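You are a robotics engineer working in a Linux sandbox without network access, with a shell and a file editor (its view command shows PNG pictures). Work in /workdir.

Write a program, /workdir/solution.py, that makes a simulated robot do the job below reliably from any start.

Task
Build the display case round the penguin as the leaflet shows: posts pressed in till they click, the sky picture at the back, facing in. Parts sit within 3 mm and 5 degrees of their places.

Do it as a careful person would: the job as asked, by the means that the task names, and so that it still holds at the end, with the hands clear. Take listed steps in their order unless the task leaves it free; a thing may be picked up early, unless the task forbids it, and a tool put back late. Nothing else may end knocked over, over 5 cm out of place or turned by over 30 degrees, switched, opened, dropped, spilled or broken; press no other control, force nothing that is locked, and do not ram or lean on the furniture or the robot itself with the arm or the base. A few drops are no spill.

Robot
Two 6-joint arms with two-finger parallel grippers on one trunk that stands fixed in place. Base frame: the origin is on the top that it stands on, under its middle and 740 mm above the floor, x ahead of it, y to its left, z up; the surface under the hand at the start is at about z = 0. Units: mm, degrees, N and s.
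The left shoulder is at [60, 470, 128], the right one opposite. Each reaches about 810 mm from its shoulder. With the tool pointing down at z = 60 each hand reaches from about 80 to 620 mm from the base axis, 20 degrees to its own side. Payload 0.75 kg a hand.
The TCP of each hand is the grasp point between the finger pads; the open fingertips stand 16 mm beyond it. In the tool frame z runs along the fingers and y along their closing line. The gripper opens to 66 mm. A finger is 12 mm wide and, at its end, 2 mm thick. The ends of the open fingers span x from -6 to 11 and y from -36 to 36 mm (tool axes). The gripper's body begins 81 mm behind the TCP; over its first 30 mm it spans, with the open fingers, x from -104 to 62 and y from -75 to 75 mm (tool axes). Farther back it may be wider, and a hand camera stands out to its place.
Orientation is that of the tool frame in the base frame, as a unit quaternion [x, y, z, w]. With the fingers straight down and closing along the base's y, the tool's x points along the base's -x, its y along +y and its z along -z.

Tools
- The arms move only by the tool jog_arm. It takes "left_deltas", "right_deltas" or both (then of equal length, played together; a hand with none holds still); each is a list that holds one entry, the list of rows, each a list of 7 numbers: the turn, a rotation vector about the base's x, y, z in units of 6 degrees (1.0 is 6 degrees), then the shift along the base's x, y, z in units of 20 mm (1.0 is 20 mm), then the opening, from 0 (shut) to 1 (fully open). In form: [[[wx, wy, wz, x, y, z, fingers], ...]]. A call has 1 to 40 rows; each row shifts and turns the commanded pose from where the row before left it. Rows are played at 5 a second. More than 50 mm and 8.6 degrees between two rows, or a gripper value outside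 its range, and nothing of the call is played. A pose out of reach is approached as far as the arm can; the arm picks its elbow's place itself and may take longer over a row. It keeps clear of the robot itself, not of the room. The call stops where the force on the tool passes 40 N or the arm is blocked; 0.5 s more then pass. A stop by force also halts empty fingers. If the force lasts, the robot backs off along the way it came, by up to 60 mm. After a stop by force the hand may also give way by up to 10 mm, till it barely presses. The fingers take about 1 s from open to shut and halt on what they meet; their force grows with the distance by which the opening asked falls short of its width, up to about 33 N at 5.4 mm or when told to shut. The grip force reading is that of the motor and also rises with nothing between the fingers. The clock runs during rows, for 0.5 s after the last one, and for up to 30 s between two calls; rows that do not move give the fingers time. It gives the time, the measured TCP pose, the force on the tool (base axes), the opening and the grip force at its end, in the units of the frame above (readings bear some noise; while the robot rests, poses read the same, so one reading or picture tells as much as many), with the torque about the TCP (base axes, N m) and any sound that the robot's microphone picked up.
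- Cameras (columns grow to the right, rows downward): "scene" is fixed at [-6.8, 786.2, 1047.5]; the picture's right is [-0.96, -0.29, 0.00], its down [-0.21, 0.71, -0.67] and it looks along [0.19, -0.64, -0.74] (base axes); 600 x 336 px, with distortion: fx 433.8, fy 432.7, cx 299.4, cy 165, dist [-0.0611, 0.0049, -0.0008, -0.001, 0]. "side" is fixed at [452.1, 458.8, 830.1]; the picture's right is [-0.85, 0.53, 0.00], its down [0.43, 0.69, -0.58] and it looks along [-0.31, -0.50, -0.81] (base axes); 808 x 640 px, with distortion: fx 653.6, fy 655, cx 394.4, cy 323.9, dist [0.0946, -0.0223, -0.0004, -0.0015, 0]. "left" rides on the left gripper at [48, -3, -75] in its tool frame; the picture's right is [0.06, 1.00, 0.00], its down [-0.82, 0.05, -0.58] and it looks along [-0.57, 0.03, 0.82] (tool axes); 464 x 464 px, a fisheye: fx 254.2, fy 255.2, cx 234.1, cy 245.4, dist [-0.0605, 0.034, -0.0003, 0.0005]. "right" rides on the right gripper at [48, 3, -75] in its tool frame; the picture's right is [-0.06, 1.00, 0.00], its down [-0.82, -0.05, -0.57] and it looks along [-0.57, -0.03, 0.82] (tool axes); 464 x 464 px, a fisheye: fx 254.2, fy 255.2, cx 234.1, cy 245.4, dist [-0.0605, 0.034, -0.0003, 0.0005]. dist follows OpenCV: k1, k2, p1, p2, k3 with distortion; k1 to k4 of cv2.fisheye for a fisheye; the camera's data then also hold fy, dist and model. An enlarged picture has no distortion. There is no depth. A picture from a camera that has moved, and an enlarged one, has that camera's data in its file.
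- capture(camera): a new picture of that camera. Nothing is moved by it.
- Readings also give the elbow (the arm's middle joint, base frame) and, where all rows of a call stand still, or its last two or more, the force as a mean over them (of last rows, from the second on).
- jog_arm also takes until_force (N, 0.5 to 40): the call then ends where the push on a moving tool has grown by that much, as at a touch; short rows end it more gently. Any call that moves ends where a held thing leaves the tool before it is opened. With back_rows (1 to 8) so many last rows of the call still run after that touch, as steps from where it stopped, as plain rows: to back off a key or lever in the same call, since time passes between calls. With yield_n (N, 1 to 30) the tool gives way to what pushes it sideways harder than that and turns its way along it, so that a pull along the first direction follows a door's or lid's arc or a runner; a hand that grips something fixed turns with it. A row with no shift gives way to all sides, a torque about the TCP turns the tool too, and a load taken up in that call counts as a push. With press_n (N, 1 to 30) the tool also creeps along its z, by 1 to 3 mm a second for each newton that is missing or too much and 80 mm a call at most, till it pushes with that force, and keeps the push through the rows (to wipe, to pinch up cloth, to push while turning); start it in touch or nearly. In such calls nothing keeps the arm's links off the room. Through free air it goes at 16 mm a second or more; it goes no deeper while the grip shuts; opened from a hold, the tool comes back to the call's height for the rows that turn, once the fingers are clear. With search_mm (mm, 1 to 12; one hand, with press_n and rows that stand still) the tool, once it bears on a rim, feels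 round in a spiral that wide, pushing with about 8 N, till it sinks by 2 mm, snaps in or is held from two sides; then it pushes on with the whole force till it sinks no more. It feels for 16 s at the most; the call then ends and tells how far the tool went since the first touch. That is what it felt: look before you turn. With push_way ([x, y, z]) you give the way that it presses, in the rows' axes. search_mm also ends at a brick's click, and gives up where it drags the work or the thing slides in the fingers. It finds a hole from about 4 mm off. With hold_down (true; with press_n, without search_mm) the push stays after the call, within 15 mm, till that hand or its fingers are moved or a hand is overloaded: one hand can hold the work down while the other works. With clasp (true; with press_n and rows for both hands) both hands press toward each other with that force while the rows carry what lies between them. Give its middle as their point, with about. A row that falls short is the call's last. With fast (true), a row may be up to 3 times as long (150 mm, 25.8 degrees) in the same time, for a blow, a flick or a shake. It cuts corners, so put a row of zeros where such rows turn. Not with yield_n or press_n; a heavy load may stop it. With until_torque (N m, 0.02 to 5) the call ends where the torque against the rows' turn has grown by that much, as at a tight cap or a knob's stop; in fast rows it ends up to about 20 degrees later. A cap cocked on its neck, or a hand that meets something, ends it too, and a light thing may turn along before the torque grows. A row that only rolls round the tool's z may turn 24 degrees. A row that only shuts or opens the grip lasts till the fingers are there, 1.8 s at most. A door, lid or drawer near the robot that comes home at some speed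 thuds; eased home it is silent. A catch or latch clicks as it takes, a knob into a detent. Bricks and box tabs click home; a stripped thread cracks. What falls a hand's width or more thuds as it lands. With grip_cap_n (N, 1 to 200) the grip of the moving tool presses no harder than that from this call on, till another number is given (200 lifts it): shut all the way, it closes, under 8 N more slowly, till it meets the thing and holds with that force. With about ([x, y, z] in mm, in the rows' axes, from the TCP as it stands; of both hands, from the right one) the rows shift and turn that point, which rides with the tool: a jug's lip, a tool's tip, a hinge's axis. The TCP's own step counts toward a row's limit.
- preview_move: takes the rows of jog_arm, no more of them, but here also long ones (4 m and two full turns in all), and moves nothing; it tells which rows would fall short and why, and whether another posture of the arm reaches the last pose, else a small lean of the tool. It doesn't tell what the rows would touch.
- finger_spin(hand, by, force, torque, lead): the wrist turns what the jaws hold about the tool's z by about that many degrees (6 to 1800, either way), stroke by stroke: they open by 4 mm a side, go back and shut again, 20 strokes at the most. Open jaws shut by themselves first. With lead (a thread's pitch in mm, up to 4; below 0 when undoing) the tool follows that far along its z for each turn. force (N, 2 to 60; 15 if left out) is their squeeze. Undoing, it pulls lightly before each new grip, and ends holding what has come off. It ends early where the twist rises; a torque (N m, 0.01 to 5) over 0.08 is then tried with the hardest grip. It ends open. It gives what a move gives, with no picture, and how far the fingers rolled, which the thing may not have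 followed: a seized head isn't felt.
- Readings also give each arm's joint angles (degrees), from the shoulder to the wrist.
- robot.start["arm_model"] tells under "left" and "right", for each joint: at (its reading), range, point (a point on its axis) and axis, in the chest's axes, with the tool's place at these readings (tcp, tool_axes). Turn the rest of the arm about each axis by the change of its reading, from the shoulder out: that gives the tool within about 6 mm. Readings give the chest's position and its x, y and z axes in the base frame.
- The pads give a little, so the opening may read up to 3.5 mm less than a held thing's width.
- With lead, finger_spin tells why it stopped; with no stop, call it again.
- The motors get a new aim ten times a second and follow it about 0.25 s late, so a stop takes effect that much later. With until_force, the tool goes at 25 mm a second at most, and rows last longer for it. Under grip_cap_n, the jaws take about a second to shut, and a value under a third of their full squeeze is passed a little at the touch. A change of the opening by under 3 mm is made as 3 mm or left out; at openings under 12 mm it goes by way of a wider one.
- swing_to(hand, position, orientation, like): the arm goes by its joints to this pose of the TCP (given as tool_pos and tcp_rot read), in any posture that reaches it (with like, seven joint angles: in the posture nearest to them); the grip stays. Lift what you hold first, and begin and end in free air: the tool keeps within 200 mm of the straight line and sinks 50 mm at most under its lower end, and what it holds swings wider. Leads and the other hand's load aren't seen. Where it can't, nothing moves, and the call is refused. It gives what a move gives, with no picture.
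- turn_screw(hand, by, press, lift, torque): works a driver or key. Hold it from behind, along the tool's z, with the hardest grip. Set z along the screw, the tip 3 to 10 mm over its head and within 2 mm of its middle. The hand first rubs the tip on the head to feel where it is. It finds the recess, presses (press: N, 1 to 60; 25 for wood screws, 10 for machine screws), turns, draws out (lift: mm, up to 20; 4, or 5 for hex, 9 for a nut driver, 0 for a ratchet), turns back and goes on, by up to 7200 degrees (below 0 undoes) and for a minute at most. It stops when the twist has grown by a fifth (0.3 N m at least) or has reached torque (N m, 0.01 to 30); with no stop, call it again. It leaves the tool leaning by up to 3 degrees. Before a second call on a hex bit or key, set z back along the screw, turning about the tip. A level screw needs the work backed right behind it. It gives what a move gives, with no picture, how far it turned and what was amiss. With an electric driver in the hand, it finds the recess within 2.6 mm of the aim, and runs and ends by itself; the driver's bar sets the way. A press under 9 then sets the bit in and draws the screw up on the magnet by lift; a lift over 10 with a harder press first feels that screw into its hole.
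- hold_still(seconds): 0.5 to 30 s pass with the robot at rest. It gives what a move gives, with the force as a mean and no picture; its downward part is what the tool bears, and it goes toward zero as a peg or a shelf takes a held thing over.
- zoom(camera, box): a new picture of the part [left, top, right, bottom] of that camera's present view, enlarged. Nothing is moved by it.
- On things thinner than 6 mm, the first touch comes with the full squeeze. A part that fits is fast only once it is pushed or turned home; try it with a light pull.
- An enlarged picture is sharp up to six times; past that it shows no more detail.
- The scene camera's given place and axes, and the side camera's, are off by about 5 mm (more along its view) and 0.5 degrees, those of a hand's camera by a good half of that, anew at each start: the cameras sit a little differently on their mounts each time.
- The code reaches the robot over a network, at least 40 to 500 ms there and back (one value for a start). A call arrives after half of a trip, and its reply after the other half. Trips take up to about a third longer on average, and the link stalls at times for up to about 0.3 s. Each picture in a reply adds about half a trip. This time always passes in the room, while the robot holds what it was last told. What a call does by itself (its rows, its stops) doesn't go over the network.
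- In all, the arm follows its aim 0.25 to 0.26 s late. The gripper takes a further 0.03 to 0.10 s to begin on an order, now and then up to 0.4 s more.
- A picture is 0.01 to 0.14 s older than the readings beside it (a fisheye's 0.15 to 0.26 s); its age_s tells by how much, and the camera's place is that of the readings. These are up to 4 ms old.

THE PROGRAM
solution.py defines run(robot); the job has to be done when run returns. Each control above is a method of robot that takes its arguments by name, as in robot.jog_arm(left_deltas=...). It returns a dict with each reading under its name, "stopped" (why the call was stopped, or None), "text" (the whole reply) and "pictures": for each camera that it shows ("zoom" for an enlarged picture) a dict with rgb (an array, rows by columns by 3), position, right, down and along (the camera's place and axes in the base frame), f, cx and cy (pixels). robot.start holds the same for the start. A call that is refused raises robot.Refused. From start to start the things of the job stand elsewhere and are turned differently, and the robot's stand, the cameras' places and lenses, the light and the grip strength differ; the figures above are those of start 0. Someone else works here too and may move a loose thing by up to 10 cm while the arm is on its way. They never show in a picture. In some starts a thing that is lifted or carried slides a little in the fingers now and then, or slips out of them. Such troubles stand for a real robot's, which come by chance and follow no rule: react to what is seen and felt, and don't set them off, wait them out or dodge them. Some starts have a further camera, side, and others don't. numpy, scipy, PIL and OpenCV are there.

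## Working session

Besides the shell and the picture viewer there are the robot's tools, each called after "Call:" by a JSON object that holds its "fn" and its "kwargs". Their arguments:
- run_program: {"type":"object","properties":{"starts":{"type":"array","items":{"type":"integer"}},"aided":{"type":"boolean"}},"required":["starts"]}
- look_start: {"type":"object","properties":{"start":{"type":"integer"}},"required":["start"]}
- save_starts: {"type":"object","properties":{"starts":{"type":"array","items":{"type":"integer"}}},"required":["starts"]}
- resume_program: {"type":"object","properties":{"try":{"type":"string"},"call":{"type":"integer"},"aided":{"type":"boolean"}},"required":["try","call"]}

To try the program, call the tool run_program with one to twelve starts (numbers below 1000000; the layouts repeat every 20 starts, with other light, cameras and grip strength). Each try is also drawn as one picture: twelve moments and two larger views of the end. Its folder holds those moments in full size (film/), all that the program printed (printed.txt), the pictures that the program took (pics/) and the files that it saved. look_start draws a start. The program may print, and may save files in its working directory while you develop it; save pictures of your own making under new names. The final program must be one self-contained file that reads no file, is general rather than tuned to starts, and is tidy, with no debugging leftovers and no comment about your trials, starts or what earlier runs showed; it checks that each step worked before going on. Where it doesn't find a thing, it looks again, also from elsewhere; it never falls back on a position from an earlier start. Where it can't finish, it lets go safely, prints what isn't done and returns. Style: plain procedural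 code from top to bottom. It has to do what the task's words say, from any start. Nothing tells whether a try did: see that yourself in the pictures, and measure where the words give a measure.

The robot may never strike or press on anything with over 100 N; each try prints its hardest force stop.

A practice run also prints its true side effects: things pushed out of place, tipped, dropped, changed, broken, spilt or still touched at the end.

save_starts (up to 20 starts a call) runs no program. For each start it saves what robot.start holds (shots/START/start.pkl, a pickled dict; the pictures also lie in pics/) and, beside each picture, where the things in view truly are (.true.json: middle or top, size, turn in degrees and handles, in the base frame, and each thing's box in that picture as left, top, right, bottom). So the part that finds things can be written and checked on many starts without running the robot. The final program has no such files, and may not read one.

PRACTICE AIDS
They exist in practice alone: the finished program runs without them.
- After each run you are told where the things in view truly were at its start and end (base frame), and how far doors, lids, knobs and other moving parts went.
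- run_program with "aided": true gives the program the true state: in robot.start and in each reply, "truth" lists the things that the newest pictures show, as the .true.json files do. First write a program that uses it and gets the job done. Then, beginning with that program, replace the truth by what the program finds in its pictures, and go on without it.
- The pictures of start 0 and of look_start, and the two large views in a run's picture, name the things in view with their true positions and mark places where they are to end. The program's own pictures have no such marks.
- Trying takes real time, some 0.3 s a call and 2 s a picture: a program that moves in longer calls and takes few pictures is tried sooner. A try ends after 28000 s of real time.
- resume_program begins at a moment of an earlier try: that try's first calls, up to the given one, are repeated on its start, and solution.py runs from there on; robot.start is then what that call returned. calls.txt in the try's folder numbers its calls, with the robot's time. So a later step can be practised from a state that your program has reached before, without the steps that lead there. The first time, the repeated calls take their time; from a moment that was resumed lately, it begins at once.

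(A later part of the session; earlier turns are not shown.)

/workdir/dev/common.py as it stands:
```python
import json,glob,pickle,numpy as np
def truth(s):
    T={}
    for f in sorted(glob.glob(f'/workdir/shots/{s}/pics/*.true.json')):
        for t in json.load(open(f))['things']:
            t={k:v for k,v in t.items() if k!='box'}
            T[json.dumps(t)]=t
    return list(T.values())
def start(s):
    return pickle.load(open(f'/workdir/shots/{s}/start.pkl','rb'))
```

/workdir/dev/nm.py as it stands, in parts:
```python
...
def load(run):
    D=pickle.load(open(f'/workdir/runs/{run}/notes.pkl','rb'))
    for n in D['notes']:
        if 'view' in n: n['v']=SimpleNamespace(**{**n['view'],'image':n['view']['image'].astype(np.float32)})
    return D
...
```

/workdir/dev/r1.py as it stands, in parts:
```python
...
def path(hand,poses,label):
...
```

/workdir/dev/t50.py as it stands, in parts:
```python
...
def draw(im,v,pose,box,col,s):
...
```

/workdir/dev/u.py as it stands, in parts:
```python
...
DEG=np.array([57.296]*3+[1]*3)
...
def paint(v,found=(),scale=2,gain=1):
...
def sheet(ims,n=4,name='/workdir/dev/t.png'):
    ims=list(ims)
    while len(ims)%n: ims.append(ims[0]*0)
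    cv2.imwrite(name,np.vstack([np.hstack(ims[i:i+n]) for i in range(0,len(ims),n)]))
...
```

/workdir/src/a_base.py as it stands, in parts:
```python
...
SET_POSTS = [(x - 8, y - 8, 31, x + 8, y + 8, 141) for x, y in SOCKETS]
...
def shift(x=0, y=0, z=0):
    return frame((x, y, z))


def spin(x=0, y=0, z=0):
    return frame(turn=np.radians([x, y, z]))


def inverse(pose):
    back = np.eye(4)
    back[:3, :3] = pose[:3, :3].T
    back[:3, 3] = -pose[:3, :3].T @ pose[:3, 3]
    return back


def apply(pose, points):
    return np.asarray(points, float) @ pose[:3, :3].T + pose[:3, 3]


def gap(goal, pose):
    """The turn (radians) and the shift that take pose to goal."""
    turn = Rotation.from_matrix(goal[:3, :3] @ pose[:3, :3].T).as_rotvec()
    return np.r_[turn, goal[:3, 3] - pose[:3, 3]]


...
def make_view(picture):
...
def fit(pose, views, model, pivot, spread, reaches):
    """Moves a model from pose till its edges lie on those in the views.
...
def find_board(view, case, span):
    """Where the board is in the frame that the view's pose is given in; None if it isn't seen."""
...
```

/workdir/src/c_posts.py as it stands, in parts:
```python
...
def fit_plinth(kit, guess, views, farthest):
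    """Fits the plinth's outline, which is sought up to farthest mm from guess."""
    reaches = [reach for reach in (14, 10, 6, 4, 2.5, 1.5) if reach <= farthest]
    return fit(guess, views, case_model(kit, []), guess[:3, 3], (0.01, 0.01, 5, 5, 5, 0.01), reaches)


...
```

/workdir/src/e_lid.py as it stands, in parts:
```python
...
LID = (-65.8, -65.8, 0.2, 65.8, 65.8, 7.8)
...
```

Call:
{"fn": "run_program", "kwargs": {"starts": [400,401,402,403,404,405,406,407,408,409,410,411]}}

```text
start 400: the program ran to its end; ended at 947 s after 698 calls; force stops 0; side effects: none; picture: runs/036_start400/film.png
truly, at the start (base frame, mm): sky pane middle [370.0, -215.0, 68.0], turned -90.0 degrees; clear pane middle [310.0, -215.0, 68.0], turned -90.0 degrees; clear pane middle [250.0, -215.0, 68.0], turned -90.0 degrees; clear pane middle [190.0, -215.0, 68.0], turned -90.0 degrees; case lid middle [154.0, 174.0, 22.0], turned 0.0 degrees; grooved corner post middle [355.0, 290.0, 75.0], turned -90.0 degrees; grooved corner post middle [355.0, 235.0, 75.0], turned -90.0 degrees; grooved corner post middle [355.0, 180.0, 75.0], turned -90.0 degrees; grooved corner post middle [355.0, 125.0, 75.0], turned -90.0 degrees; penguin plinth middle [275.0, 0.0, 54.0], turned -90.0 degrees; blue work board middle [295.0, 0.0, 16.0], turned -90.0 degrees; display case leaflet middle [577.0, 21.0, 133.0], turned -92.0 degrees
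truly, at the end (base frame, mm): sky pane middle [326.0, -1.0, 86.0], turned -90.0 degrees; clear pane middle [275.0, -52.0, 86.0], turned 180.0 degrees; clear pane middle [223.0, 0.0, 86.0], turned -90.0 degrees; clear pane middle [275.0, 51.0, 86.0], turned 0.0 degrees; case lid middle [275.0, -1.0, 154.0], turned 0.0 degrees; grooved corner post middle [327.0, -52.0, 83.0], turned -89.0 degrees; grooved corner post middle [223.0, -52.0, 83.0], turned -90.0 degrees; grooved corner post middle [223.0, 52.0, 83.0], turned -90.0 degrees; grooved corner post middle [327.0, 52.0, 83.0], turned -90.0 degrees; penguin plinth middle [275.0, 0.0, 54.0], turned -90.0 degrees; blue work board middle [295.0, 0.0, 16.0], turned -90.0 degrees; display case leaflet middle [577.0, 21.0, 133.0], turned -92.0 degrees; clay doughnut middle [240.0, 580.0, 9.0], turned 90.0 degrees
The display case is built.

start 401: the program ran to its end; ended at 956 s after 752 calls; force stops 0; side effects: none; picture: runs/036_start401/film.png
truly, at the start (base frame, mm): sky pane middle [420.0, -165.0, 68.0], turned -90.0 degrees; clear pane middle [360.0, -165.0, 68.0], turned -90.0 degrees; clear pane middle [300.0, -165.0, 68.0], turned -90.0 degrees; clear pane middle [240.0, -165.0, 68.0], turned -90.0 degrees; case lid middle [256.0, 329.0, 22.0], turned -93.0 degrees; grooved corner post middle [405.0, 340.0, 75.0], turned -90.0 degrees; grooved corner post middle [405.0, 285.0, 75.0], turned -90.0 degrees; grooved corner post middle [405.0, 230.0, 75.0], turned -90.0 degrees; grooved corner post middle [405.0, 175.0, 75.0], turned -90.0 degrees; penguin plinth middle [325.0, 50.0, 54.0], turned -90.0 degrees; blue work board middle [345.0, 50.0, 16.0], turned -90.0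 degrees; display case leaflet middle [634.0, -27.0, 133.0], turned -90.0 degrees; clay doughnut middle [290.0, 630.0, 9.0], turned 90.0 degrees
truly, at the end (base frame, mm): sky pane middle [384.0, 52.0, 86.0], turned -92.0 degrees; clear pane middle [331.0, 1.0, 86.0], turned 178.0 degrees; clear pane middle [280.0, 54.0, 86.0], turned -91.0 degrees; clear pane middle [334.0, 104.0, 86.0], turned -2.0 degrees; case lid middle [333.0, 52.0, 154.0], turned -92.0 degrees; grooved corner post middle [382.0, -1.0, 83.0], turned -91.0 degrees; grooved corner post middle [278.0, 2.0, 83.0], turned -92.0 degrees; grooved corner post middle [281.0, 106.0, 83.0], turned -91.0 degrees; grooved corner post middle [385.0, 103.0, 83.0], turned -92.0 degrees; penguin plinth middle [332.0, 53.0, 54.0], turned -92.0 degrees; blue work board middle [347.0, 50.0, 16.0], turned -90.0 degrees; display case leaflet middle [634.0, -27.0, 133.0], turned -90.0 degrees; clay doughnut middle [290.0, 630.0, 9.0], turned 90.0 degrees
truly, parts that move: pink mailer right inner wall turns from 90 (shut) to 0 (open) degrees: 0 at the start, 0 to 0 on the way, 0 at the end; pink mailer right wall top turns from 90 (shut) to 0 (open) degrees: 0 at the start, 0 to 0 on the way, 0 at the end
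The display case is built.

start 402: the program ran to its end; ended at 928 s after 687 calls; force stops 0; side effects: none; picture: runs/036_start402/film.png
truly, at the start (base frame, mm): sky pane middle [370.0, -215.0, 68.0], turned -90.0 degrees; clear pane middle [310.0, -215.0, 68.0], turned -90.0 degrees; clear pane middle [250.0, -215.0, 68.0], turned -90.0 degrees; clear pane middle [190.0, -215.0, 68.0], turned -90.0 degrees; case lid middle [248.0, 233.0, 22.0], turned 88.0 degrees; grooved corner post middle [355.0, 290.0, 75.0], turned -90.0 degrees; grooved corner post middle [355.0, 235.0, 75.0], turned -90.0 degrees; grooved corner post middle [355.0, 180.0, 75.0], turned -90.0 degrees; grooved corner post middle [355.0, 125.0, 75.0], turned -90.0 degrees; penguin plinth middle [275.0, 0.0, 54.0], turned -90.0 degrees; blue work board middle [295.0, 0.0, 16.0], turned -90.0 degrees; display case leaflet middle [574.0, -41.0, 133.0], turned -87.0 degrees
truly, at the end (base frame, mm): sky pane middle [327.0, 2.0, 86.0], turned -90.0 degrees; clear pane middle [275.0, -51.0, 86.0], turned -179.0 degrees; clear pane middle [223.0, 1.0, 86.0], turned -90.0 degrees; clear pane middle [274.0, 53.0, 86.0], turned 0.0 degrees; case lid middle [275.0, 0.0, 154.0], turned 90.0 degrees; grooved corner post middle [327.0, -51.0, 83.0], turned -89.0 degrees; grooved corner post middle [223.0, -51.0, 83.0], turned -89.0 degrees; grooved corner post middle [222.0, 53.0, 83.0], turned -90.0 degrees; grooved corner post middle [326.0, 53.0, 83.0], turned -89.0 degrees; penguin plinth middle [274.0, 1.0, 54.0], turned -90.0 degrees; blue work board middle [295.0, 0.0, 16.0], turned -90.0 degrees; display case leaflet middle [574.0, -41.0, 133.0], turned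 -87.0 degrees; clay doughnut middle [240.0, 580.0, 9.0], turned 90.0 degrees
The display case is built.

start 403: the program ran to its end; ended at 912 s after 687 calls; force stops 0; side effects: none; picture: runs/036_start403/film.png
truly, at the start (base frame, mm): sky pane middle [370.0, -215.0, 68.0], turned -90.0 degrees; clear pane middle [310.0, -215.0, 68.0], turned -90.0 degrees; clear pane middle [250.0, -215.0, 68.0], turned -90.0 degrees; clear pane middle [190.0, -215.0, 68.0], turned -90.0 degrees; case lid middle [152.0, 248.0, 22.0], turned 100.0 degrees; grooved corner post middle [355.0, 290.0, 75.0], turned -90.0 degrees; grooved corner post middle [355.0, 235.0, 75.0], turned -90.0 degrees; grooved corner post middle [355.0, 180.0, 75.0], turned -90.0 degrees; grooved corner post middle [355.0, 125.0, 75.0], turned -90.0 degrees; penguin plinth middle [275.0, 0.0, 54.0], turned -90.0 degrees; blue work board middle [295.0, 0.0, 16.0], turned -90.0 degrees; display case leaflet middle [580.0, 15.0, 133.0], turned -87.0 degrees
truly, at the end (base frame, mm): sky pane middle [327.0, 1.0, 86.0], turned -90.0 degrees; clear pane middle [276.0, -52.0, 86.0], turned -179.0 degrees; clear pane middle [223.0, 0.0, 86.0], turned -89.0 degrees; clear pane middle [274.0, 52.0, 86.0], turned 1.0 degrees; case lid middle [275.0, -1.0, 154.0], turned 91.0 degrees; grooved corner post middle [328.0, -51.0, 83.0], turned -89.0 degrees; grooved corner post middle [224.0, -52.0, 83.0], turned -89.0 degrees; grooved corner post middle [223.0, 52.0, 83.0], turned -89.0 degrees; grooved corner post middle [327.0, 53.0, 83.0], turned -89.0 degrees; penguin plinth middle [275.0, 0.0, 54.0], turned -89.0 degrees; blue work board middle [295.0, 0.0, 16.0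], turned -90.0 degrees; display case leaflet middle [580.0, 15.0, 133.0], turned -87.0 degrees; clay doughnut middle [240.0, 580.0, 9.0], turned 90.0 degrees
truly, parts that move: pink mailer right inner wall turns from 90 (shut) to 0 (open) degrees: 0 at the start, 0 to 0 on the way, 0 at the end
The display case is built.

start 404: the program ran to its end; ended at 769 s after 711 calls; force stops 0; side effects: none; picture: runs/036_start404/film.png
truly, at the start (base frame, mm): sky pane middle [370.0, -215.0, 68.0], turned -90.0 degrees; clear pane middle [310.0, -215.0, 68.0], turned -90.0 degrees; clear pane middle [250.0, -215.0, 68.0], turned -90.0 degrees; clear pane middle [190.0, -215.0, 68.0], turned -90.0 degrees; case lid middle [247.0, 302.0, 22.0], turned 169.0 degrees; grooved corner post middle [355.0, 290.0, 75.0], turned -90.0 degrees; grooved corner post middle [355.0, 235.0, 75.0], turned -90.0 degrees; grooved corner post middle [355.0, 180.0, 75.0], turned -90.0 degrees; grooved corner post middle [355.0, 125.0, 75.0], turned -90.0 degrees; penguin plinth middle [275.0, 0.0, 54.0], turned -90.0 degrees; blue work board middle [295.0, 0.0, 16.0], turned -90.0 degrees; display case leaflet middle [582.0, 33.0, 133.0], turned -90.0 degrees
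truly, at the end (base frame, mm): sky pane middle [326.0, 1.0, 86.0], turned -89.0 degrees; clear pane middle [276.0, -53.0, 86.0], turned -179.0 degrees; clear pane middle [222.0, -1.0, 86.0], turned -89.0 degrees; clear pane middle [272.0, 52.0, 86.0], turned 1.0 degrees; case lid middle [274.0, -1.0, 154.0], turned -179.0 degrees; grooved corner post middle [327.0, -51.0, 83.0], turned -88.0 degrees; grooved corner post middle [223.0, -53.0, 83.0], turned -88.0 degrees; grooved corner post middle [220.0, 51.0, 83.0], turned -88.0 degrees; grooved corner post middle [324.0, 53.0, 83.0], turned -88.0 degrees; penguin plinth middle [274.0, 0.0, 54.0], turned -89.0 degrees; blue work board middle [295.0, 0.0, 16.0], turned -90.0 degrees; display case leaflet middle [582.0, 33.0, 133.0], turned -90.0 degrees; clay doughnut middle [240.0, 580.0, 9.0], turned 90.0 degrees
truly, parts that move: pink mailer right inner wall turns from 90 (shut) to 0 (open) degrees: 0 at the start, 0 to 0 on the way, 0 at the end; pink mailer right wall top turns from 90 (shut) to 0 (open) degrees: 0 at the start, 0 to 0 on the way, 0 at the end; pink mailer right back ear turns from 90 (shut) to 0 (open) degrees: 0 at the start, 0 to 0 on the way, 0 at the end
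The display case is built.

start 405: the program ran to its end; ended at 872 s after 727 calls; force stops 0; side effects: none; picture: runs/036_start405/film.png
truly, at the start (base frame, mm): sky pane middle [420.0, -165.0, 68.0], turned -90.0 degrees; clear pane middle [360.0, -165.0, 68.0], turned -90.0 degrees; clear pane middle [300.0, -165.0, 68.0], turned -90.0 degrees; clear pane middle [240.0, -165.0, 68.0], turned -90.0 degrees; case lid middle [221.0, 277.0, 22.0], turned -37.0 degrees; grooved corner post middle [405.0, 340.0, 75.0], turned -90.0 degrees; grooved corner post middle [405.0, 285.0, 75.0], turned -90.0 degrees; grooved corner post middle [405.0, 230.0, 75.0], turned -90.0 degrees; grooved corner post middle [405.0, 175.0, 75.0], turned -90.0 degrees; penguin plinth middle [325.0, 50.0, 54.0], turned -90.0 degrees; blue work board middle [345.0, 50.0, 16.0], turned -90.0 degrees; display case leaflet middle [621.0, -8.0, 133.0], turned -93.0 degrees
truly, at the end (base frame, mm): sky pane middle [376.0, 51.0, 86.0], turned -90.0 degrees; clear pane middle [326.0, -2.0, 86.0], turned -180.0 degrees; clear pane middle [272.0, 49.0, 86.0], turned -90.0 degrees; clear pane middle [324.0, 102.0, 86.0], turned 0.0 degrees; case lid middle [325.0, 50.0, 154.0], turned 0.0 degrees; grooved corner post middle [377.0, -1.0, 83.0], turned -89.0 degrees; grooved corner post middle [273.0, -2.0, 83.0], turned -89.0 degrees; grooved corner post middle [272.0, 102.0, 83.0], turned -89.0 degrees; grooved corner post middle [376.0, 103.0, 83.0], turned -90.0 degrees; penguin plinth middle [325.0, 50.0, 54.0], turned -90.0 degrees; blue work board middle [345.0, 50.0, 16.0], turned -90.0 degrees; display case leaflet middle [621.0, -8.0, 133.0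], turned -93.0 degrees; clay doughnut middle [290.0, 630.0, 9.0], turned 90.0 degrees
The display case is built.

start 406: the program ran to its end; ended at 754 s after 702 calls; force stops 0; side effects: none; picture: runs/036_start406/film.png
truly, at the start (base frame, mm): sky pane middle [370.0, -215.0, 68.0], turned -90.0 degrees; clear pane middle [310.0, -215.0, 68.0], turned -90.0 degrees; clear pane middle [250.0, -215.0, 68.0], turned -90.0 degrees; clear pane middle [190.0, -215.0, 68.0], turned -90.0 degrees; case lid middle [147.0, 248.0, 22.0], turned -118.0 degrees; grooved corner post middle [355.0, 290.0, 75.0], turned -90.0 degrees; grooved corner post middle [355.0, 235.0, 75.0], turned -90.0 degrees; grooved corner post middle [355.0, 180.0, 75.0], turned -90.0 degrees; grooved corner post middle [355.0, 125.0, 75.0], turned -90.0 degrees; penguin plinth middle [275.0, 0.0, 54.0], turned -90.0 degrees; blue work board middle [295.0, 0.0, 16.0], turned -90.0 degrees; display case leaflet middle [564.0, 66.0, 133.0], turned -90.0 degrees; clay doughnut middle [240.0, 580.0, 9.0], turned 90.0 degrees
truly, at the end (base frame, mm): sky pane middle [326.0, 0.0, 86.0], turned -90.0 degrees; clear pane middle [274.0, -51.0, 86.0], turned 179.0 degrees; clear pane middle [222.0, 1.0, 86.0], turned -90.0 degrees; clear pane middle [275.0, 53.0, 86.0], turned -1.0 degrees; case lid middle [275.0, 0.0, 154.0], turned -90.0 degrees; grooved corner post middle [326.0, -51.0, 83.0], turned -89.0 degrees; grooved corner post middle [222.0, -51.0, 83.0], turned -90.0 degrees; grooved corner post middle [223.0, 53.0, 83.0], turned -90.0 degrees; grooved corner post middle [327.0, 53.0, 83.0], turned -90.0 degrees; penguin plinth middle [274.0, 1.0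, 54.0], turned -90.0 degrees; blue work board middle [295.0, 0.0, 16.0], turned -90.0 degrees; display case leaflet middle [564.0, 66.0, 133.0], turned -90.0 degrees; clay doughnut middle [240.0, 580.0, 9.0], turned 90.0 degrees
truly, parts that move: pink mailer right inner wall turns from 90 (shut) to 0 (open) degrees: 0 at the start, 0 to 0 on the way, 0 at the end
The display case is built.

start 407: the program ran to its end; ended at 907 s after 704 calls; force stops 0; side effects: none; picture: runs/036_start407/film.png
truly, at the start (base frame, mm): sky pane middle [420.0, -265.0, 68.0], turned -90.0 degrees; clear pane middle [360.0, -265.0, 68.0], turned -90.0 degrees; clear pane middle [300.0, -265.0, 68.0], turned -90.0 degrees; clear pane middle [240.0, -265.0, 68.0], turned -90.0 degrees; case lid middle [263.0, 218.0, 22.0], turned 65.0 degrees; grooved corner post middle [405.0, 240.0, 75.0], turned -90.0 degrees; grooved corner post middle [405.0, 185.0, 75.0], turned -90.0 degrees; grooved corner post middle [405.0, 130.0, 75.0], turned -90.0 degrees; grooved corner post middle [405.0, 75.0, 75.0], turned -90.0 degrees; penguin plinth middle [325.0, -50.0, 54.0], turned -90.0 degrees; blue work board middle [345.0, -50.0, 16.0], turned -90.0 degrees; display case leaflet middle [628.0, 3.0, 133.0], turned -91.0 degrees
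truly, at the end (base frame, mm): sky pane middle [376.0, -49.0, 86.0], turned -90.0 degrees; clear pane middle [325.0, -102.0, 86.0], turned 180.0 degrees; clear pane middle [273.0, -49.0, 86.0], turned -90.0 degrees; clear pane middle [325.0, 3.0, 86.0], turned 180.0 degrees; case lid middle [325.0, -50.0, 154.0], turned 90.0 degrees; grooved corner post middle [377.0, -102.0, 83.0], turned -89.0 degrees; grooved corner post middle [273.0, -102.0, 83.0], turned -89.0 degrees; grooved corner post middle [273.0, 2.0, 83.0], turned -90.0 degrees; grooved corner post middle [377.0, 2.0, 83.0], turned -89.0 degrees; penguin plinth middle [325.0, -50.0, 54.0], turned -90.0 degrees; blue work board middle [345.0, -50.0, 16.0], turned -90.0 degrees; display case leaflet middle [628.0, 3.0, 133.0], turned -91.0 degrees; clay doughnut middle [290.0, 530.0, 9.0], turned 90.0 degrees
truly, parts that move: pink mailer right inner wall turns from 90 (shut) to 0 (open) degrees: 0 at the start, 0 to 0 on the way, 0 at the end
The display case is built.

start 408: the program ran to its end; ended at 792 s after 717 calls; force stops 0; side effects: none; picture: runs/036_start408/film.png
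truly, at the start (base frame, mm): sky pane middle [370.0, -165.0, 68.0], turned -90.0 degrees; clear pane middle [310.0, -165.0, 68.0], turned -90.0 degrees; clear pane middle [250.0, -165.0, 68.0], turned -90.0 degrees; clear pane middle [190.0, -165.0, 68.0], turned -90.0 degrees; case lid middle [228.0, 353.0, 22.0], turned 89.0 degrees; grooved corner post middle [355.0, 340.0, 75.0], turned -90.0 degrees; grooved corner post middle [355.0, 285.0, 75.0], turned -90.0 degrees; grooved corner post middle [355.0, 230.0, 75.0], turned -90.0 degrees; grooved corner post middle [355.0, 175.0, 75.0], turned -90.0 degrees; penguin plinth middle [275.0, 50.0, 54.0], turned -90.0 degrees; blue work board middle [295.0, 50.0, 16.0], turned -90.0 degrees; display case leaflet middle [576.0, 70.0, 133.0], turned -89.0 degrees; clay doughnut middle [240.0, 630.0, 9.0], turned 90.0 degrees
truly, at the end (base frame, mm): sky pane middle [328.0, 53.0, 86.0], turned -89.0 degrees; clear pane middle [277.0, -1.0, 86.0], turned -179.0 degrees; clear pane middle [225.0, 51.0, 86.0], turned -89.0 degrees; clear pane middle [276.0, 104.0, 86.0], turned 1.0 degrees; case lid middle [276.0, 51.0, 154.0], turned 91.0 degrees; grooved corner post middle [329.0, 1.0, 83.0], turned -89.0 degrees; grooved corner post middle [225.0, -1.0, 83.0], turned -89.0 degrees; grooved corner post middle [223.0, 103.0, 83.0], turned -89.0 degrees; grooved corner post middle [327.0, 104.0, 83.0], turned -89.0 degrees; penguin plinth middle [276.0, 52.0, 54.0], turned -89.0 degrees; blue work board middle [295.0, 50.0, 16.0], turned -90.0 degrees; display case leaflet middle [576.0, 70.0, 133.0], turned -89.0 degrees; clay doughnut middle [240.0, 630.0, 9.0], turned 90.0 degrees
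truly, parts that move: pink mailer right inner wall turns from 90 (shut) to 0 (open) degrees: 0 at the start, 0 to 0 on the way, 0 at the end; pink mailer right back ear turns from 90 (shut) to 0 (open) degrees: 0 at the start, 0 to 0 on the way, 0 at the end; pink mailer right lid wing turns from 90 (shut) to 0 (open) degrees: 0 at the start, 0 to 0 on the way, 0 at the end
The display case is built.

start 409: the program ran to its end; ended at 921 s after 683 calls; force stops 0; side effects: none; picture: runs/036_start409/film.png
truly, at the start (base frame, mm): sky pane middle [370.0, -215.0, 68.0], turned -90.0 degrees; clear pane middle [310.0, -215.0, 68.0], turned -90.0 degrees; clear pane middle [250.0, -215.0, 68.0], turned -90.0 degrees; clear pane middle [190.0, -215.0, 68.0], turned -90.0 degrees; case lid middle [137.0, 234.0, 21.0], turned 140.0 degrees; grooved corner post middle [355.0, 290.0, 75.0], turned -90.0 degrees; grooved corner post middle [355.0, 235.0, 75.0], turned -90.0 degrees; grooved corner post middle [355.0, 180.0, 75.0], turned -90.0 degrees; grooved corner post middle [355.0, 125.0, 75.0], turned -90.0 degrees; penguin plinth middle [275.0, 0.0, 54.0], turned -90.0 degrees; blue work board middle [295.0, 0.0, 16.0], turned -90.0 degrees; display case leaflet middle [571.0, 7.0, 133.0], turned -89.0 degrees
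truly, at the end (base frame, mm): sky pane middle [327.0, 1.0, 86.0], turned -90.0 degrees; clear pane middle [275.0, -51.0, 86.0], turned -179.0 degrees; clear pane middle [222.0, 0.0, 86.0], turned -90.0 degrees; clear pane middle [275.0, 53.0, 86.0], turned 0.0 degrees; case lid middle [275.0, 0.0, 154.0], turned 90.0 degrees; grooved corner post middle [327.0, -51.0, 83.0], turned -89.0 degrees; grooved corner post middle [223.0, -52.0, 83.0], turned -89.0 degrees; grooved corner post middle [222.0, 52.0, 83.0], turned -89.0 degrees; grooved corner post middle [326.0, 53.0, 83.0], turned -90.0 degrees; penguin plinth middle [275.0, 1.0, 54.0], turned -90.0 degrees; blue work board middle [295.0, 0.0, 16.0], turned -90.0 degrees; display case leaflet middle [571.0, 7.0, 133.0], turned -89.0 degrees; clay doughnut middle [240.0, 580.0, 9.0], turned 90.0 degrees
truly, parts that move: pink mailer right inner wall turns from 90 (shut) to 0 (open) degrees: 0 at the start, 0 to 0 on the way, 0 at the end
The display case is built.

start 410: the program ran to its end; ended at 820 s after 694 calls; force stops 0; side effects: none; picture: runs/036_start410/film.png
truly, at the start (base frame, mm): sky pane middle [420.0, -165.0, 68.0], turned -90.0 degrees; clear pane middle [360.0, -165.0, 68.0], turned -90.0 degrees; clear pane middle [300.0, -165.0, 68.0], turned -90.0 degrees; clear pane middle [240.0, -165.0, 68.0], turned -90.0 degrees; case lid middle [237.0, 310.0, 22.0], turned 174.0 degrees; grooved corner post middle [405.0, 340.0, 75.0], turned -90.0 degrees; grooved corner post middle [405.0, 285.0, 75.0], turned -90.0 degrees; grooved corner post middle [405.0, 230.0, 75.0], turned -90.0 degrees; grooved corner post middle [405.0, 175.0, 75.0],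 turned -90.0 degrees; penguin plinth middle [325.0, 50.0, 54.0], turned -90.0 degrees; blue work board middle [345.0, 50.0, 16.0], turned -90.0 degrees; display case leaflet middle [612.0, 50.0, 133.0], turned -89.0 degrees
truly, at the end (base frame, mm): sky pane middle [377.0, 51.0, 86.0], turned -90.0 degrees; clear pane middle [325.0, -2.0, 86.0], turned 180.0 degrees; clear pane middle [273.0, 50.0, 86.0], turned -90.0 degrees; clear pane middle [325.0, 102.0, 86.0], turned 0.0 degrees; case lid middle [326.0, 50.0, 154.0], turned 180.0 degrees; grooved corner post middle [377.0, -2.0, 83.0], turned -90.0 degrees; grooved corner post middle [273.0, -2.0, 83.0], turned -90.0 degrees; grooved corner post middle [273.0, 102.0, 83.0], turned -90.0 degrees; grooved corner post middle [377.0, 102.0, 83.0], turned -90.0 degrees; penguin plinth middle [325.0, 50.0, 54.0], turned -90.0 degrees; blue work board middle [345.0, 50.0, 16.0], turned -90.0 degrees; display case leaflet middle [612.0, 50.0, 133.0], turned -89.0 degrees; clay doughnut middle [290.0, 630.0, 9.0], turned 90.0 degrees
The display case is built.

start 411: the program ran to its end; ended at 844 s after 707 calls; force stops 0; side effects: none; picture: runs/036_start411/film.png
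truly, at the start (base frame, mm): sky pane middle [420.0, -165.0, 68.0], turned -90.0 degrees; clear pane middle [360.0, -165.0, 68.0], turned -90.0 degrees; clear pane middle [300.0, -165.0, 68.0], turned -90.0 degrees; clear pane middle [240.0, -165.0, 68.0], turned -90.0 degrees; case lid middle [247.0, 271.0, 22.0], turned -17.0 degrees; grooved corner post middle [405.0, 340.0, 75.0], turned -90.0 degrees; grooved corner post middle [405.0, 285.0, 75.0], turned -90.0 degrees; grooved corner post middle [405.0, 230.0, 75.0], turned -90.0 degrees; grooved corner post middle [405.0, 175.0, 75.0], turned -90.0 degrees; penguin plinth middle [325.0, 50.0, 54.0], turned -90.0 degrees; blue work board middle [345.0, 50.0, 16.0], turned -90.0 degrees; display case leaflet middle [628.0, -31.0, 133.0], turned -94.0 degrees
truly, at the end (base frame, mm): sky pane middle [376.0, 51.0, 86.0], turned -90.0 degrees; clear pane middle [325.0, -1.0, 86.0], turned -180.0 degrees; clear pane middle [272.0, 50.0, 86.0], turned -90.0 degrees; clear pane middle [325.0, 103.0, 86.0], turned 0.0 degrees; case lid middle [325.0, 51.0, 154.0], turned 0.0 degrees; grooved corner post middle [377.0, -1.0, 83.0], turned -89.0 degrees; grooved corner post middle [273.0, -1.0, 83.0], turned -90.0 degrees; grooved corner post middle [272.0, 103.0, 83.0], turned -90.0 degrees; grooved corner post middle [376.0, 103.0, 83.0], turned -89.0 degrees; penguin plinth middle [325.0, 51.0, 54.0], turned -90.0 degrees; blue work board middle [345.0, 50.0, 16.0], turned -90.0 degrees; display case leaflet middle [628.0, -31.0, 133.0], turned -94.0 degrees; clay doughnut middle [290.0, 630.0, 9.0], turned 90.0 degrees
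The display case is built.
```

View /workdir/runs/036_start401/film.png

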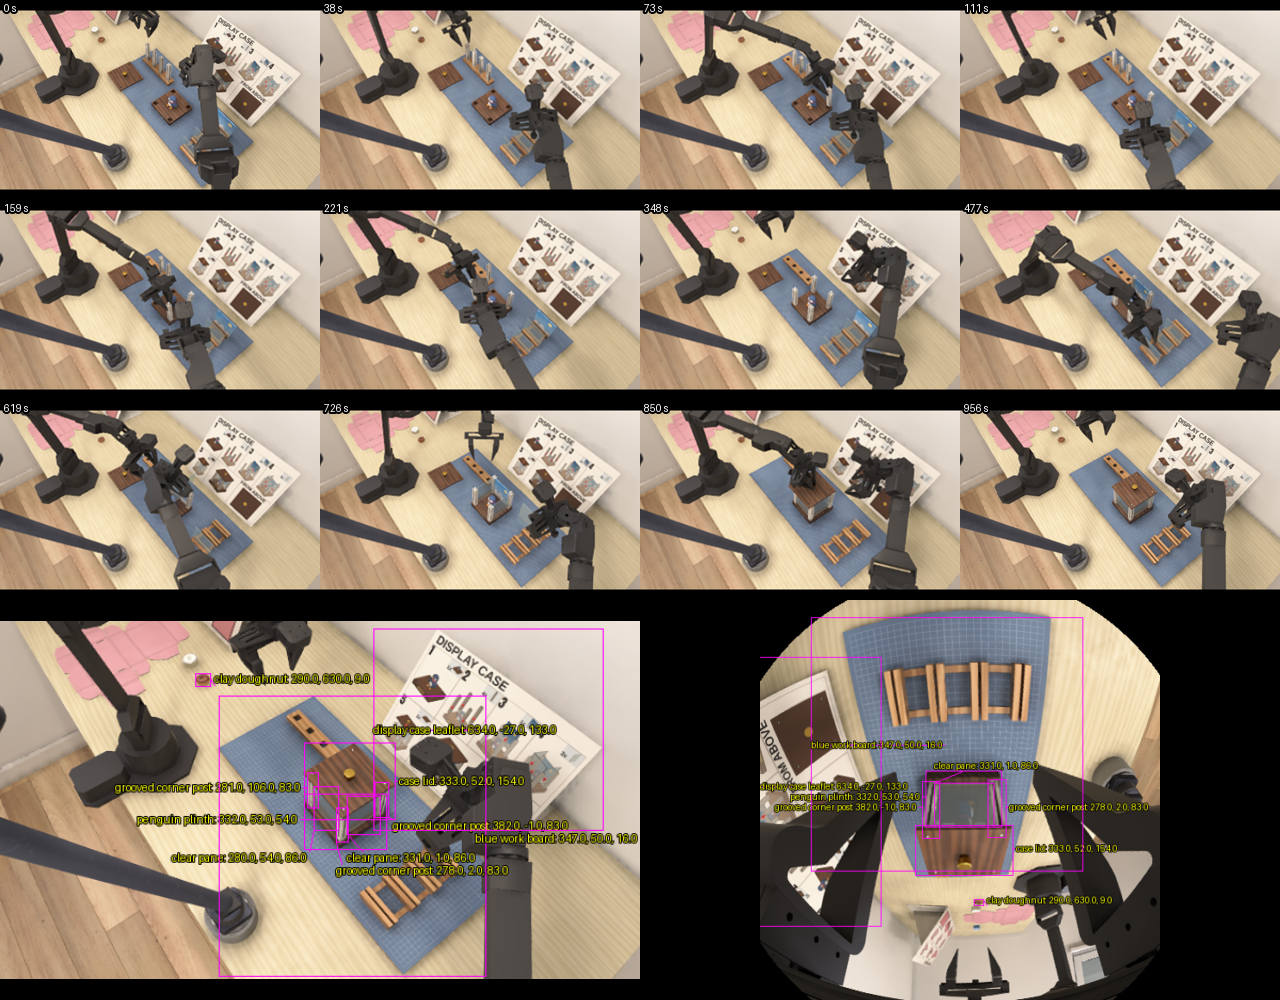

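```bash
cd /workdir/runs/036_start401; ls . film; wc -l calls.txt; head -5 calls.txt | cut -c1-250; grep -nE 'capture' calls.txt | awk '{printf "%s ", $0; if(NR%6==0) print ""}' | cut -c1-400 | head -30
```

```text
.:
calls.txt
film
film.png
pics
printed.txt
solution.py

film:
00_0s.png
01_38s.png
02_73s.png
03_111s.png
04_159s.png
05_221s.png
06_348s.png
07_477s.png
08_619s.png
09_726s.png
10_850s.png
11_956s.png
752 calls.txt
1 2.5 s jog_arm
2 2.7 s capture
3 3.1 s capture
4 7.8 s jog_arm
5 8.1 s capture
2:2 2.7 s capture 3:3 3.1 s capture 5:5 8.1 s capture 6:6 8.4 s capture 8:8 12.8 s capture 15:15 26.2 s capture 
18:18 32.8 s capture 21:21 36.4 s capture 34:34 56.5 s capture 36:36 57.4 s capture 38:38 60.2 s capture 40:40 61.2 s capture 
50:50 72.6 s capture 52:52 73.5 s capture 80:80 111.5 s capture 83:83 115.3 s capture 96:96 135.5 s capture 98:98 136.4 s capture 
100:100 139.4 s capture 102:102 140.3 s capture 111:111 150.6 s capture 113:113 151.5 s capture 140:140 187.8 s capture 143:143 191.7 s capture 
157:157 212.6 s capture 159:159 213.6 s capture 161:161 216.6 s capture 163:163 217.5 s capture 173:173 228.9 s capture 175:175 229.9 s capture 
202:202 266.9 s capture 205:205 270.1 s capture 219:219 289.5 s capture 221:221 290.5 s capture 223:223 293.3 s capture 225:225 294.2 s capture 
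236:236 307.0 s capture 238:238 307.9 s capture 269:269 351.5 s capture 271:271 358.1 s capture 273:273 360.8 s capture 275:275 362.6 s capture 
290:290 382.2 s capture 294:294 390.4 s capture 296:296 392.2 s capture 298:298 393.1 s capture 314:314 410.4 s capture 316:316 411.3 s capture 
336:336 433.3 s capture 338:338 434.2 s capture 360:360 461.4 s capture 364:364 469.1 s capture 366:366 470.9 s capture 384:384 498.4 s capture 
386:386 502.8 s capture 388:388 506.0 s capture 390:390 507.8 s capture 392:392 508.7 s capture 405:405 522.7 s capture 407:407 523.6 s capture 
423:423 541.0 s capture 425:425 541.9 s capture 451:451 573.8 s capture 455:455 580.8 s capture 457:457 582.9 s capture 459:459 584.7 s capture 
473:473 602.0 s capture 477:477 611.1 s capture 479:479 612.9 s capture 481:481 613.8 s capture 492:492 625.4 s capture 494:494 626.3 s capture 
523:523 658.7 s capture 525:525 659.5 s capture 551:551 691.4 s capture 554:554 695.7 s capture 556:556 700.2 s capture 558:558 702.3 s capture 
573:573 720.9 s capture 577:577 729.0 s capture 579:579 730.8 s capture 581:581 731.7 s capture 593:593 744.7 s capture 595:595 745.6 s capture 
618:618 771.3 s capture 620:620 772.2 s capture 641:641 798.2 s capture 648:648 808.7 s capture 651:651 813.5 s capture 653:653 816.4 s capture 
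670:670 842.3 s capture 673:673 846.8 s capture 677:677 850.5 s capture 680:680 854.8 s capture 684:684 858.7 s capture 687:687 863.2 s capture 
691:691 867.0 s capture 694:694 871.3 s capture 700:700 881.8 s capture 706:706 895.2 s capture 709:709 899.8 s capture 720:720 911.4 s capture 
723:723 915.6 s capture 742:742 938.9 s capture 745:745 943.4 s capture 
```

```bash
cd /workdir/dev; ls ../runs/036_start401/pics | head -8; ls ../runs/036_start401/pics | wc -l; cat > t107.py <<'E'
from u import *
import glob,json
from multiprocessing import Pool
from PIL import Image
exec(open('/workdir/src/c_posts.py').read().split('def see_case')[0])
F=[f for f in sorted(glob.glob(f'/workdir/runs/{sys.argv[1]}/pics/*.png')) if 'zoom' not in f and ('left' in f or 'right' in f)]
P=shift(*map(float,sys.argv[2:4]))
def job(f):
    p=json.load(open(f[:-4]+'.json')); p['rgb']=np.array(Image.open(f).convert('RGB'))
    v=make_view(p); v.pose=inverse(P)@v.pose
    b=find_board(v,np.eye(4),60)
    if b is None: return os.path.basename(f)+' -'
    v.pose=inverse(b.pose)@v.pose
    r=fit_plinth(SimpleNamespace(posts=SET_POSTS),np.eye(4),[v],10)
    return f"{os.path.basename(f)} {(gap(r.pose,np.eye(4))*DEG)[2:5]} {r.edges} {r.edge_share:.2f}"
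with Pool(2) as p:
    for l in p.map(job,F[::2]):
        if l[-1]!='-' and float(l.split()[-1])>.7: print(l)
E
OMP_NUM_THREADS=1 python3 t107.py 036_start401 325 50
```

```text
000_left.json
000_left.png
000_right.json
000_right.png
000_scene.json
000_scene.png
000_side.json
000_side.png
342
000_left.png [-0.26  0.29 -0.2 ] 33 0.92
002_left.png [-0.27  0.31  0.06] 15 0.71
006_right.png [ 0.16 -0.07  0.31] 33 0.92
009_right.png [ 0.05 -0.4   0.26] 47 1.00
023_left.png [ 0.43  0.19 -2.16] 24 0.75
043_right.png [ 0.01 -0.09  0.35] 45 0.96
047_right.png [ 0.04 -0.16  0.33] 46 0.98
061_right.png [ 0.08 -0.16  0.35] 46 0.98
098_left.png [ 0.26  0.69 -1.33] 24 0.75
117_right.png [ 0.05 -0.23  0.39] 48 1.00
121_right.png [ 0.12 -0.27  0.45] 47 0.98
133_right.png [ 0.05 -0.16  0.46] 47 0.98
167_left.png [-0.43  0.01 -0.49] 32 1.00
186_right.png [-0.23 -0.11 -0.28] 31 1.00
190_right.png [-0.21 -0.12 -0.2 ] 31 1.00
203_right.png [-0.2  -0.12 -0.28] 31 1.00
235_left.png [-0.38 -0.01 -0.17] 30 0.91
253_right.png [-0.43 -0.05  0.37] 30 0.97
258_right.png [-0.47  0.01  0.37] 30 0.97
271_right.png [-0.35 -0.13  0.39] 30 0.97
307_left.png [-0.01 -0.27  0.58] 28 0.88
311_right.png [0.09 0.07 2.13] 30 0.94
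329_left.png [ 0.19 -0.27  0.84] 15 1.00
355_right.png [-0.62 -0.4   0.65] 6 0.86
378_right.png [0.16 0.12 0.51] 8 0.80
403_left.png [0.17 0.09 0.81] 11 0.73
431_right.png [ 0.08 -0.05  1.08] 11 0.73
498_right.png [0.03 0.07 1.09] 11 0.73
504_right.png [ 0.06 -0.02  2.06] 34 0.85
521_left.png [ 0.27 -0.19  1.14] 11 0.73
527_right.png [  0.09 -16.     1.52] 12 1.00
573_right.png [ 1.97  0.01 -0.32] 5 0.71
607_right.png [ 0.44 -0.3   2.26] 29 0.83
624_left.png [ 0.07 -0.46  1.13] 24 0.83
694_left.png [ 0.32 -0.94  1.33] 24 0.83
732_right.png [-1.14  4.57  2.36] 24 0.77
746_right.png [-1.22  4.47  2.4 ] 24 0.77
755_right.png [-1.14  4.55  2.85] 26 0.81
765_right.png [-1.19  4.4   2.38] 24 0.77
779_right.png [-1.21  5.11  2.28] 24 0.80
802_right.png [-1.23  4.67  2.47] 24 0.77
```

```bash
cd /workdir/runs/036_start401; sed -n '636,752p' calls.txt | awk '{printf "%s:%s:%s ", $1,$2,substr($4,1,1)}'; echo; ls pics/*.png | tail -42 | xargs -n1 basename | tr '\n' ' '
```

```text
636:791.2:j 637:793.5:j 638:795.1:j 639:796.6:j 640:798.0:j 641:798.2:c 642:798.7:z 643:800.5:j 644:801.4:j 645:804.2:j 646:806.9:j 647:808.5:j 648:808.7:c 649:812.1:j 650:813.3:j 651:813.5:c 652:816.1:j 653:816.4:c 654:817.7:j 655:819.0:j 656:820.2:j 657:821.3:j 658:822.6:j 659:823.7:j 660:824.9:j 661:826.0:j 662:827.2:j 663:829.3:j 664:831.1:j 665:833.4:j 666:836.0:j 667:839.3:j 668:840.7:j 669:842.0:j 670:842.3:c 671:842.7:z 672:846.5:j 673:846.8:c 674:847.2:z 675:849.0:j 676:850.3:j 677:850.5:c 678:851.0:z 679:854.6:j 680:854.8:c 681:855.3:z 682:857.1:j 683:858.4:j 684:858.7:c 685:859.1:z 686:862.9:j 687:863.2:c 688:863.6:z 689:865.4:j 690:866.8:j 691:867.0:c 692:867.5:z 693:871.0:j 694:871.3:c 695:871.7:z 696:874.7:j 697:877.7:j 698:878.6:j 699:881.6:j 700:881.8:c 701:886.5:j 702:889.4:j 703:892.3:j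 704:893.7:j 705:895.0:j 706:895.2:c 707:895.7:z 708:899.5:j 709:899.8:c 710:900.2:z 711:901.8:j 712:903.0:j 713:904.1:j 714:905.2:j 715:906.4:j 716:907.5:j 717:908.7:j 718:909.8:j 719:911.1:j 720:911.4:c 721:911.8:z 722:915.4:j 723:915.6:c 724:916.1:z 725:917.6:j 726:918.8:j 727:919.9:j 728:921.1:j 729:922.3:j 730:923.4:j 731:924.6:j 732:925.7:j 733:926.9:j 734:928.0:j 735:929.1:j 736:930.3:j 737:931.4:j 738:932.6:j 739:934.9:j 740:937.3:j 741:938.6:j 742:938.9:c 743:939.3:z 744:943.1:j 745:943.4:c 746:943.8:z 747:945.7:j 748:947.9:j 749:950.7:j 750:952.0:j 751:953.0:j 752:955.5:j 
645_right.png 646_zoom.png 647_left.png 648_zoom.png 671_right.png 672_zoom.png 673_left.png 674_zoom.png 694_left.png 695_zoom.png 702_left.png 705_left.png 707_left.png 724_right.png 725_zoom.png 727_right.png 728_zoom.png 732_right.png 733_zoom.png 735_right.png 736_zoom.png 739_right.png 740_zoom.png 742_right.png 743_zoom.png 746_right.png 747_zoom.png 749_right.png 750_zoom.png 755_right.png 761_right.png 763_zoom.png 765_right.png 766_zoom.png 776_right.png 777_zoom.png 779_right.png 780_zoom.png 798_right.png 799_zoom.png 802_right.png 803_zoom.png 
```

```bash
cd /workdir/dev; python3 - <<'E'
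from u import *
ims=[]
for n in '645_right 647_left 671_right 673_left 694_left 702_left 707_left 724_right 725_zoom 728_zoom 755_right 763_zoom'.split():
    im=cv2.imread(f'/workdir/runs/036_start401/pics/{n}.png'); im=cv2.resize(im,(464,464)); cv2.putText(im,n,(5,20),0,.6,(0,0,255),2); ims.append(im)
sheet(ims)
E
```

```text
(no output)
```

View /workdir/dev/t.png

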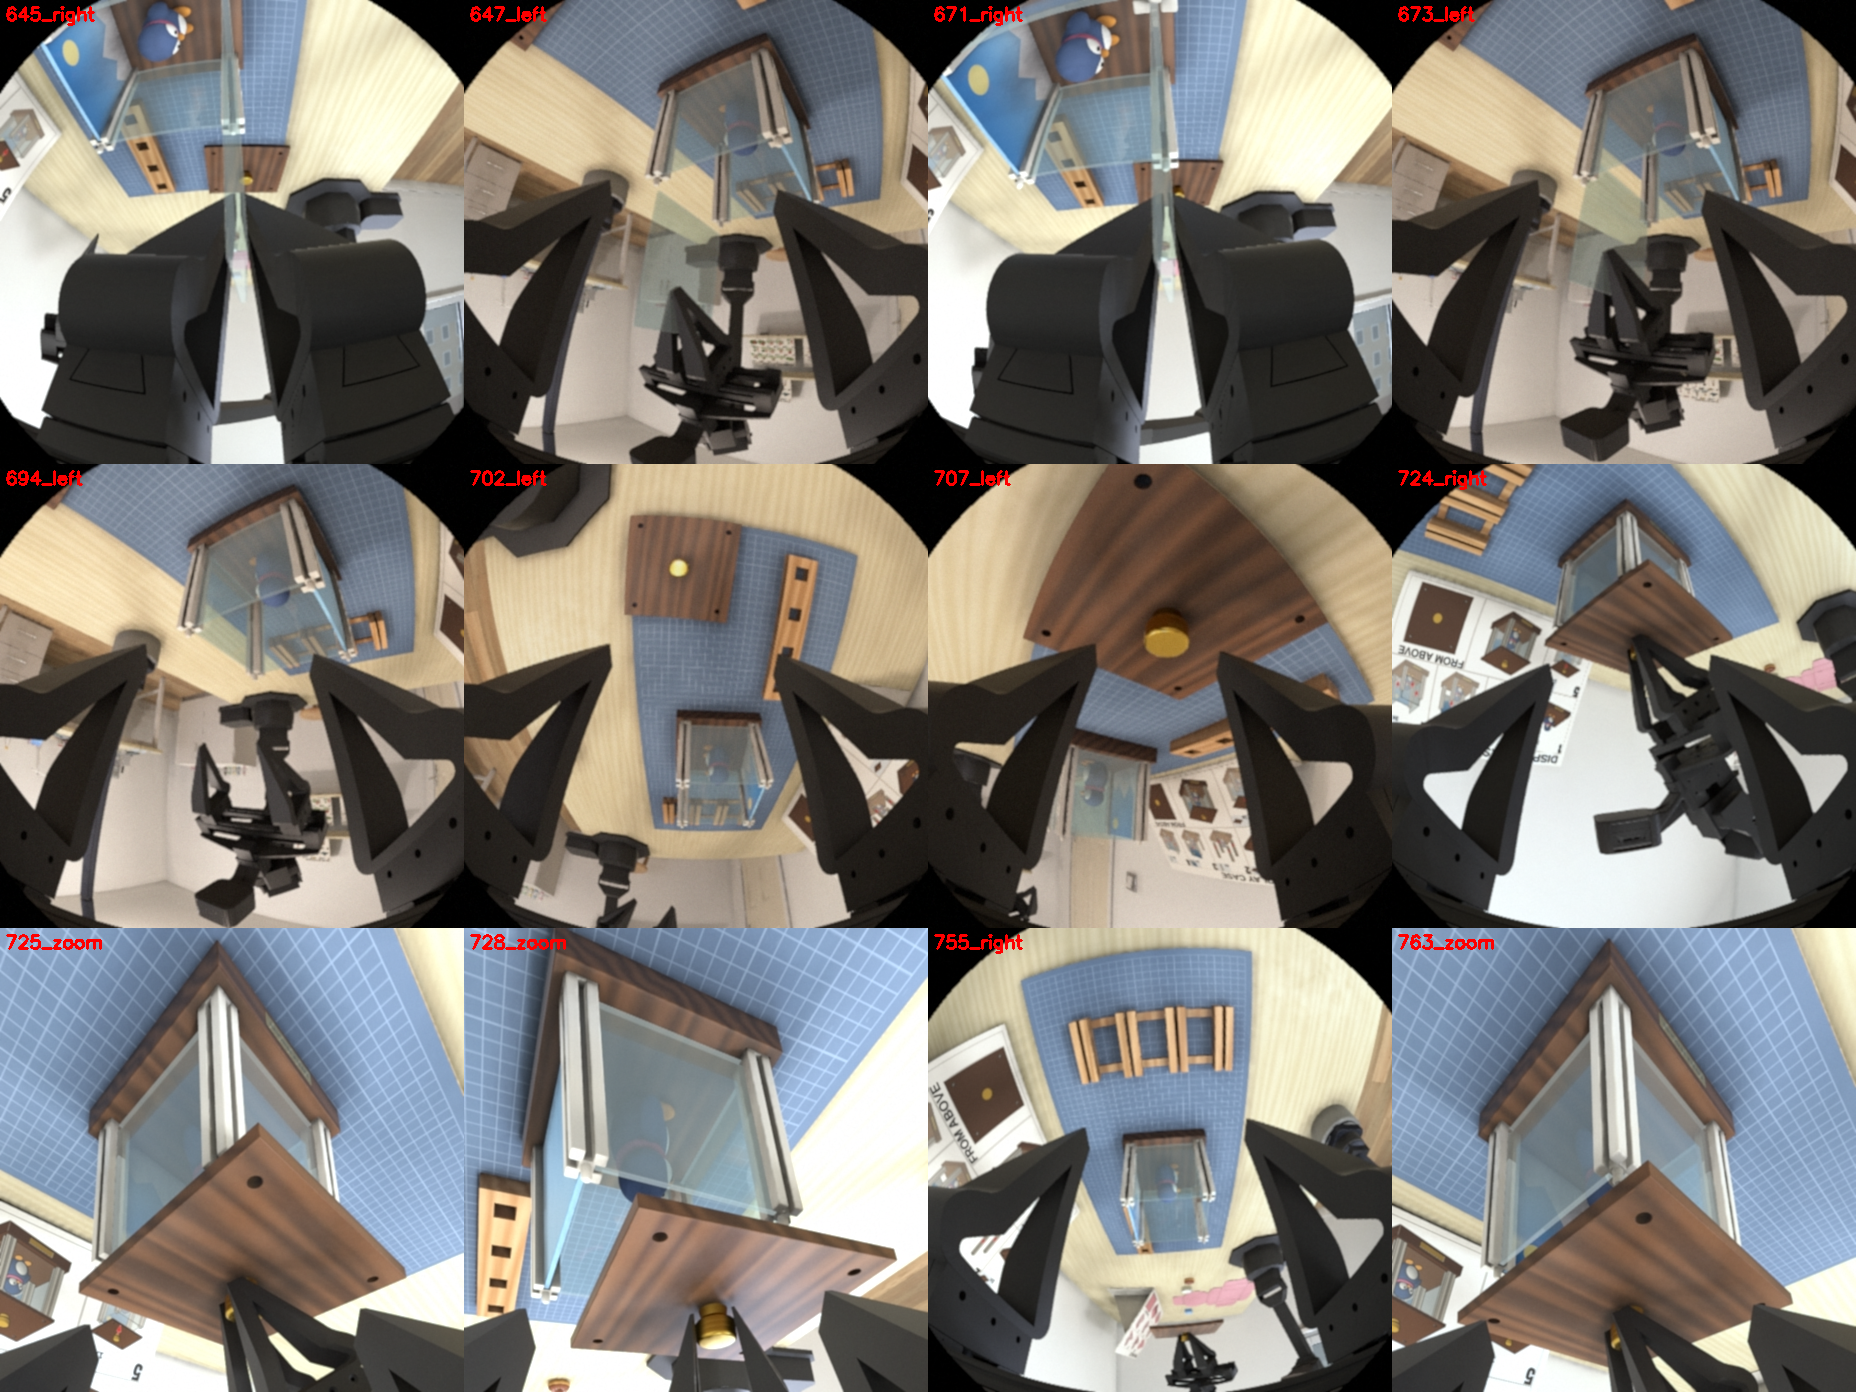

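```bash
cd /workdir/dev; cat > t108.py <<'E'
from t50 import *
import glob,json
from PIL import Image
exec(open('/workdir/src/c_posts.py').read().split('def see_case')[0])
P=shift(325,50); D='/workdir/runs/036_start401/pics/'
def get(n):
    p=json.load(open(D+n+'.json')); p['rgb']=np.array(Image.open(D+n+'.png').convert('RGB')); v=make_view(p); v.pose=inverse(P)@v.pose; return v
def pair(k):
    v=get(f'{k}_right'); z=get(f'{k+1}_zoom') if k!=761 else get('763_zoom')
    b=find_board(v,np.eye(4),60)
    for w in (v,z): w.pose=inverse(b.pose)@w.pose
    return z
ims=[]
for ks in ((724,727),(732,735),(746,749),(761,765),(776,779)):
    V=[pair(k) for k in ks]
    R=[fit(shift(x,y,z)@spin(x=a,y=b),V,lid_model,(x,y,z),(10,10,10,15,15,15),(14,10,6,3,2,1.2,.8)) for x in (-12,0,12) for y in (-12,0,12) for z in (150,165,180) for a,b in ((0,0),)]
    r=max(R,key=lambda r:r.edges)
    c=fit_plinth(SimpleNamespace(posts=SET_POSTS),np.eye(4),V,10)
    print(ks,gap(r.pose,np.eye(4))*DEG,r.edges,round(r.edge_share,2),'low',apply(r.pose,[(x,y,0) for x in (-66,66) for y in (-66,66)])[:,2],'case',(gap(c.pose,np.eye(4))*DEG)[2:5])
    for v in V:
        im=paint(v,scale=1); draw(im,v,r.pose,LID,(0,255,0),1); ims.append(im)
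sheet(ims)
E
python3 t108.py
```

```text
(724, 727) [ -1.09  -0.52   0.13 -23.57  -9.81 169.5 ] 123 0.68 low [170.15 167.65 171.34 168.84] case [-1.28  4.54  2.01]
(732, 735) [ -0.88  -1.42  -1.3  -14.46  -4.91 176.67] 109 0.61 low [176.02 174.03 179.31 177.32] case [-1.25  4.59  1.97]
(746, 749) [ -0.89  -1.37  -1.61 -15.79  -3.6  172.47] 119 0.66 low [171.88 169.87 175.07 173.06] case [-1.24  4.57  1.86]
(761, 765) [ -1.95  -1.43  -1.77 -16.2   -9.01 178.65] 122 0.68 low [179.18 174.75 182.54 178.11] case [-1.33  4.6   1.97]
(776, 779) [ -0.06  -0.17  -1.45   2.04  -0.66 157.43] 132 0.73 low [157.3  157.16 157.71 157.56] case [-1.25  4.58  2.16]
```

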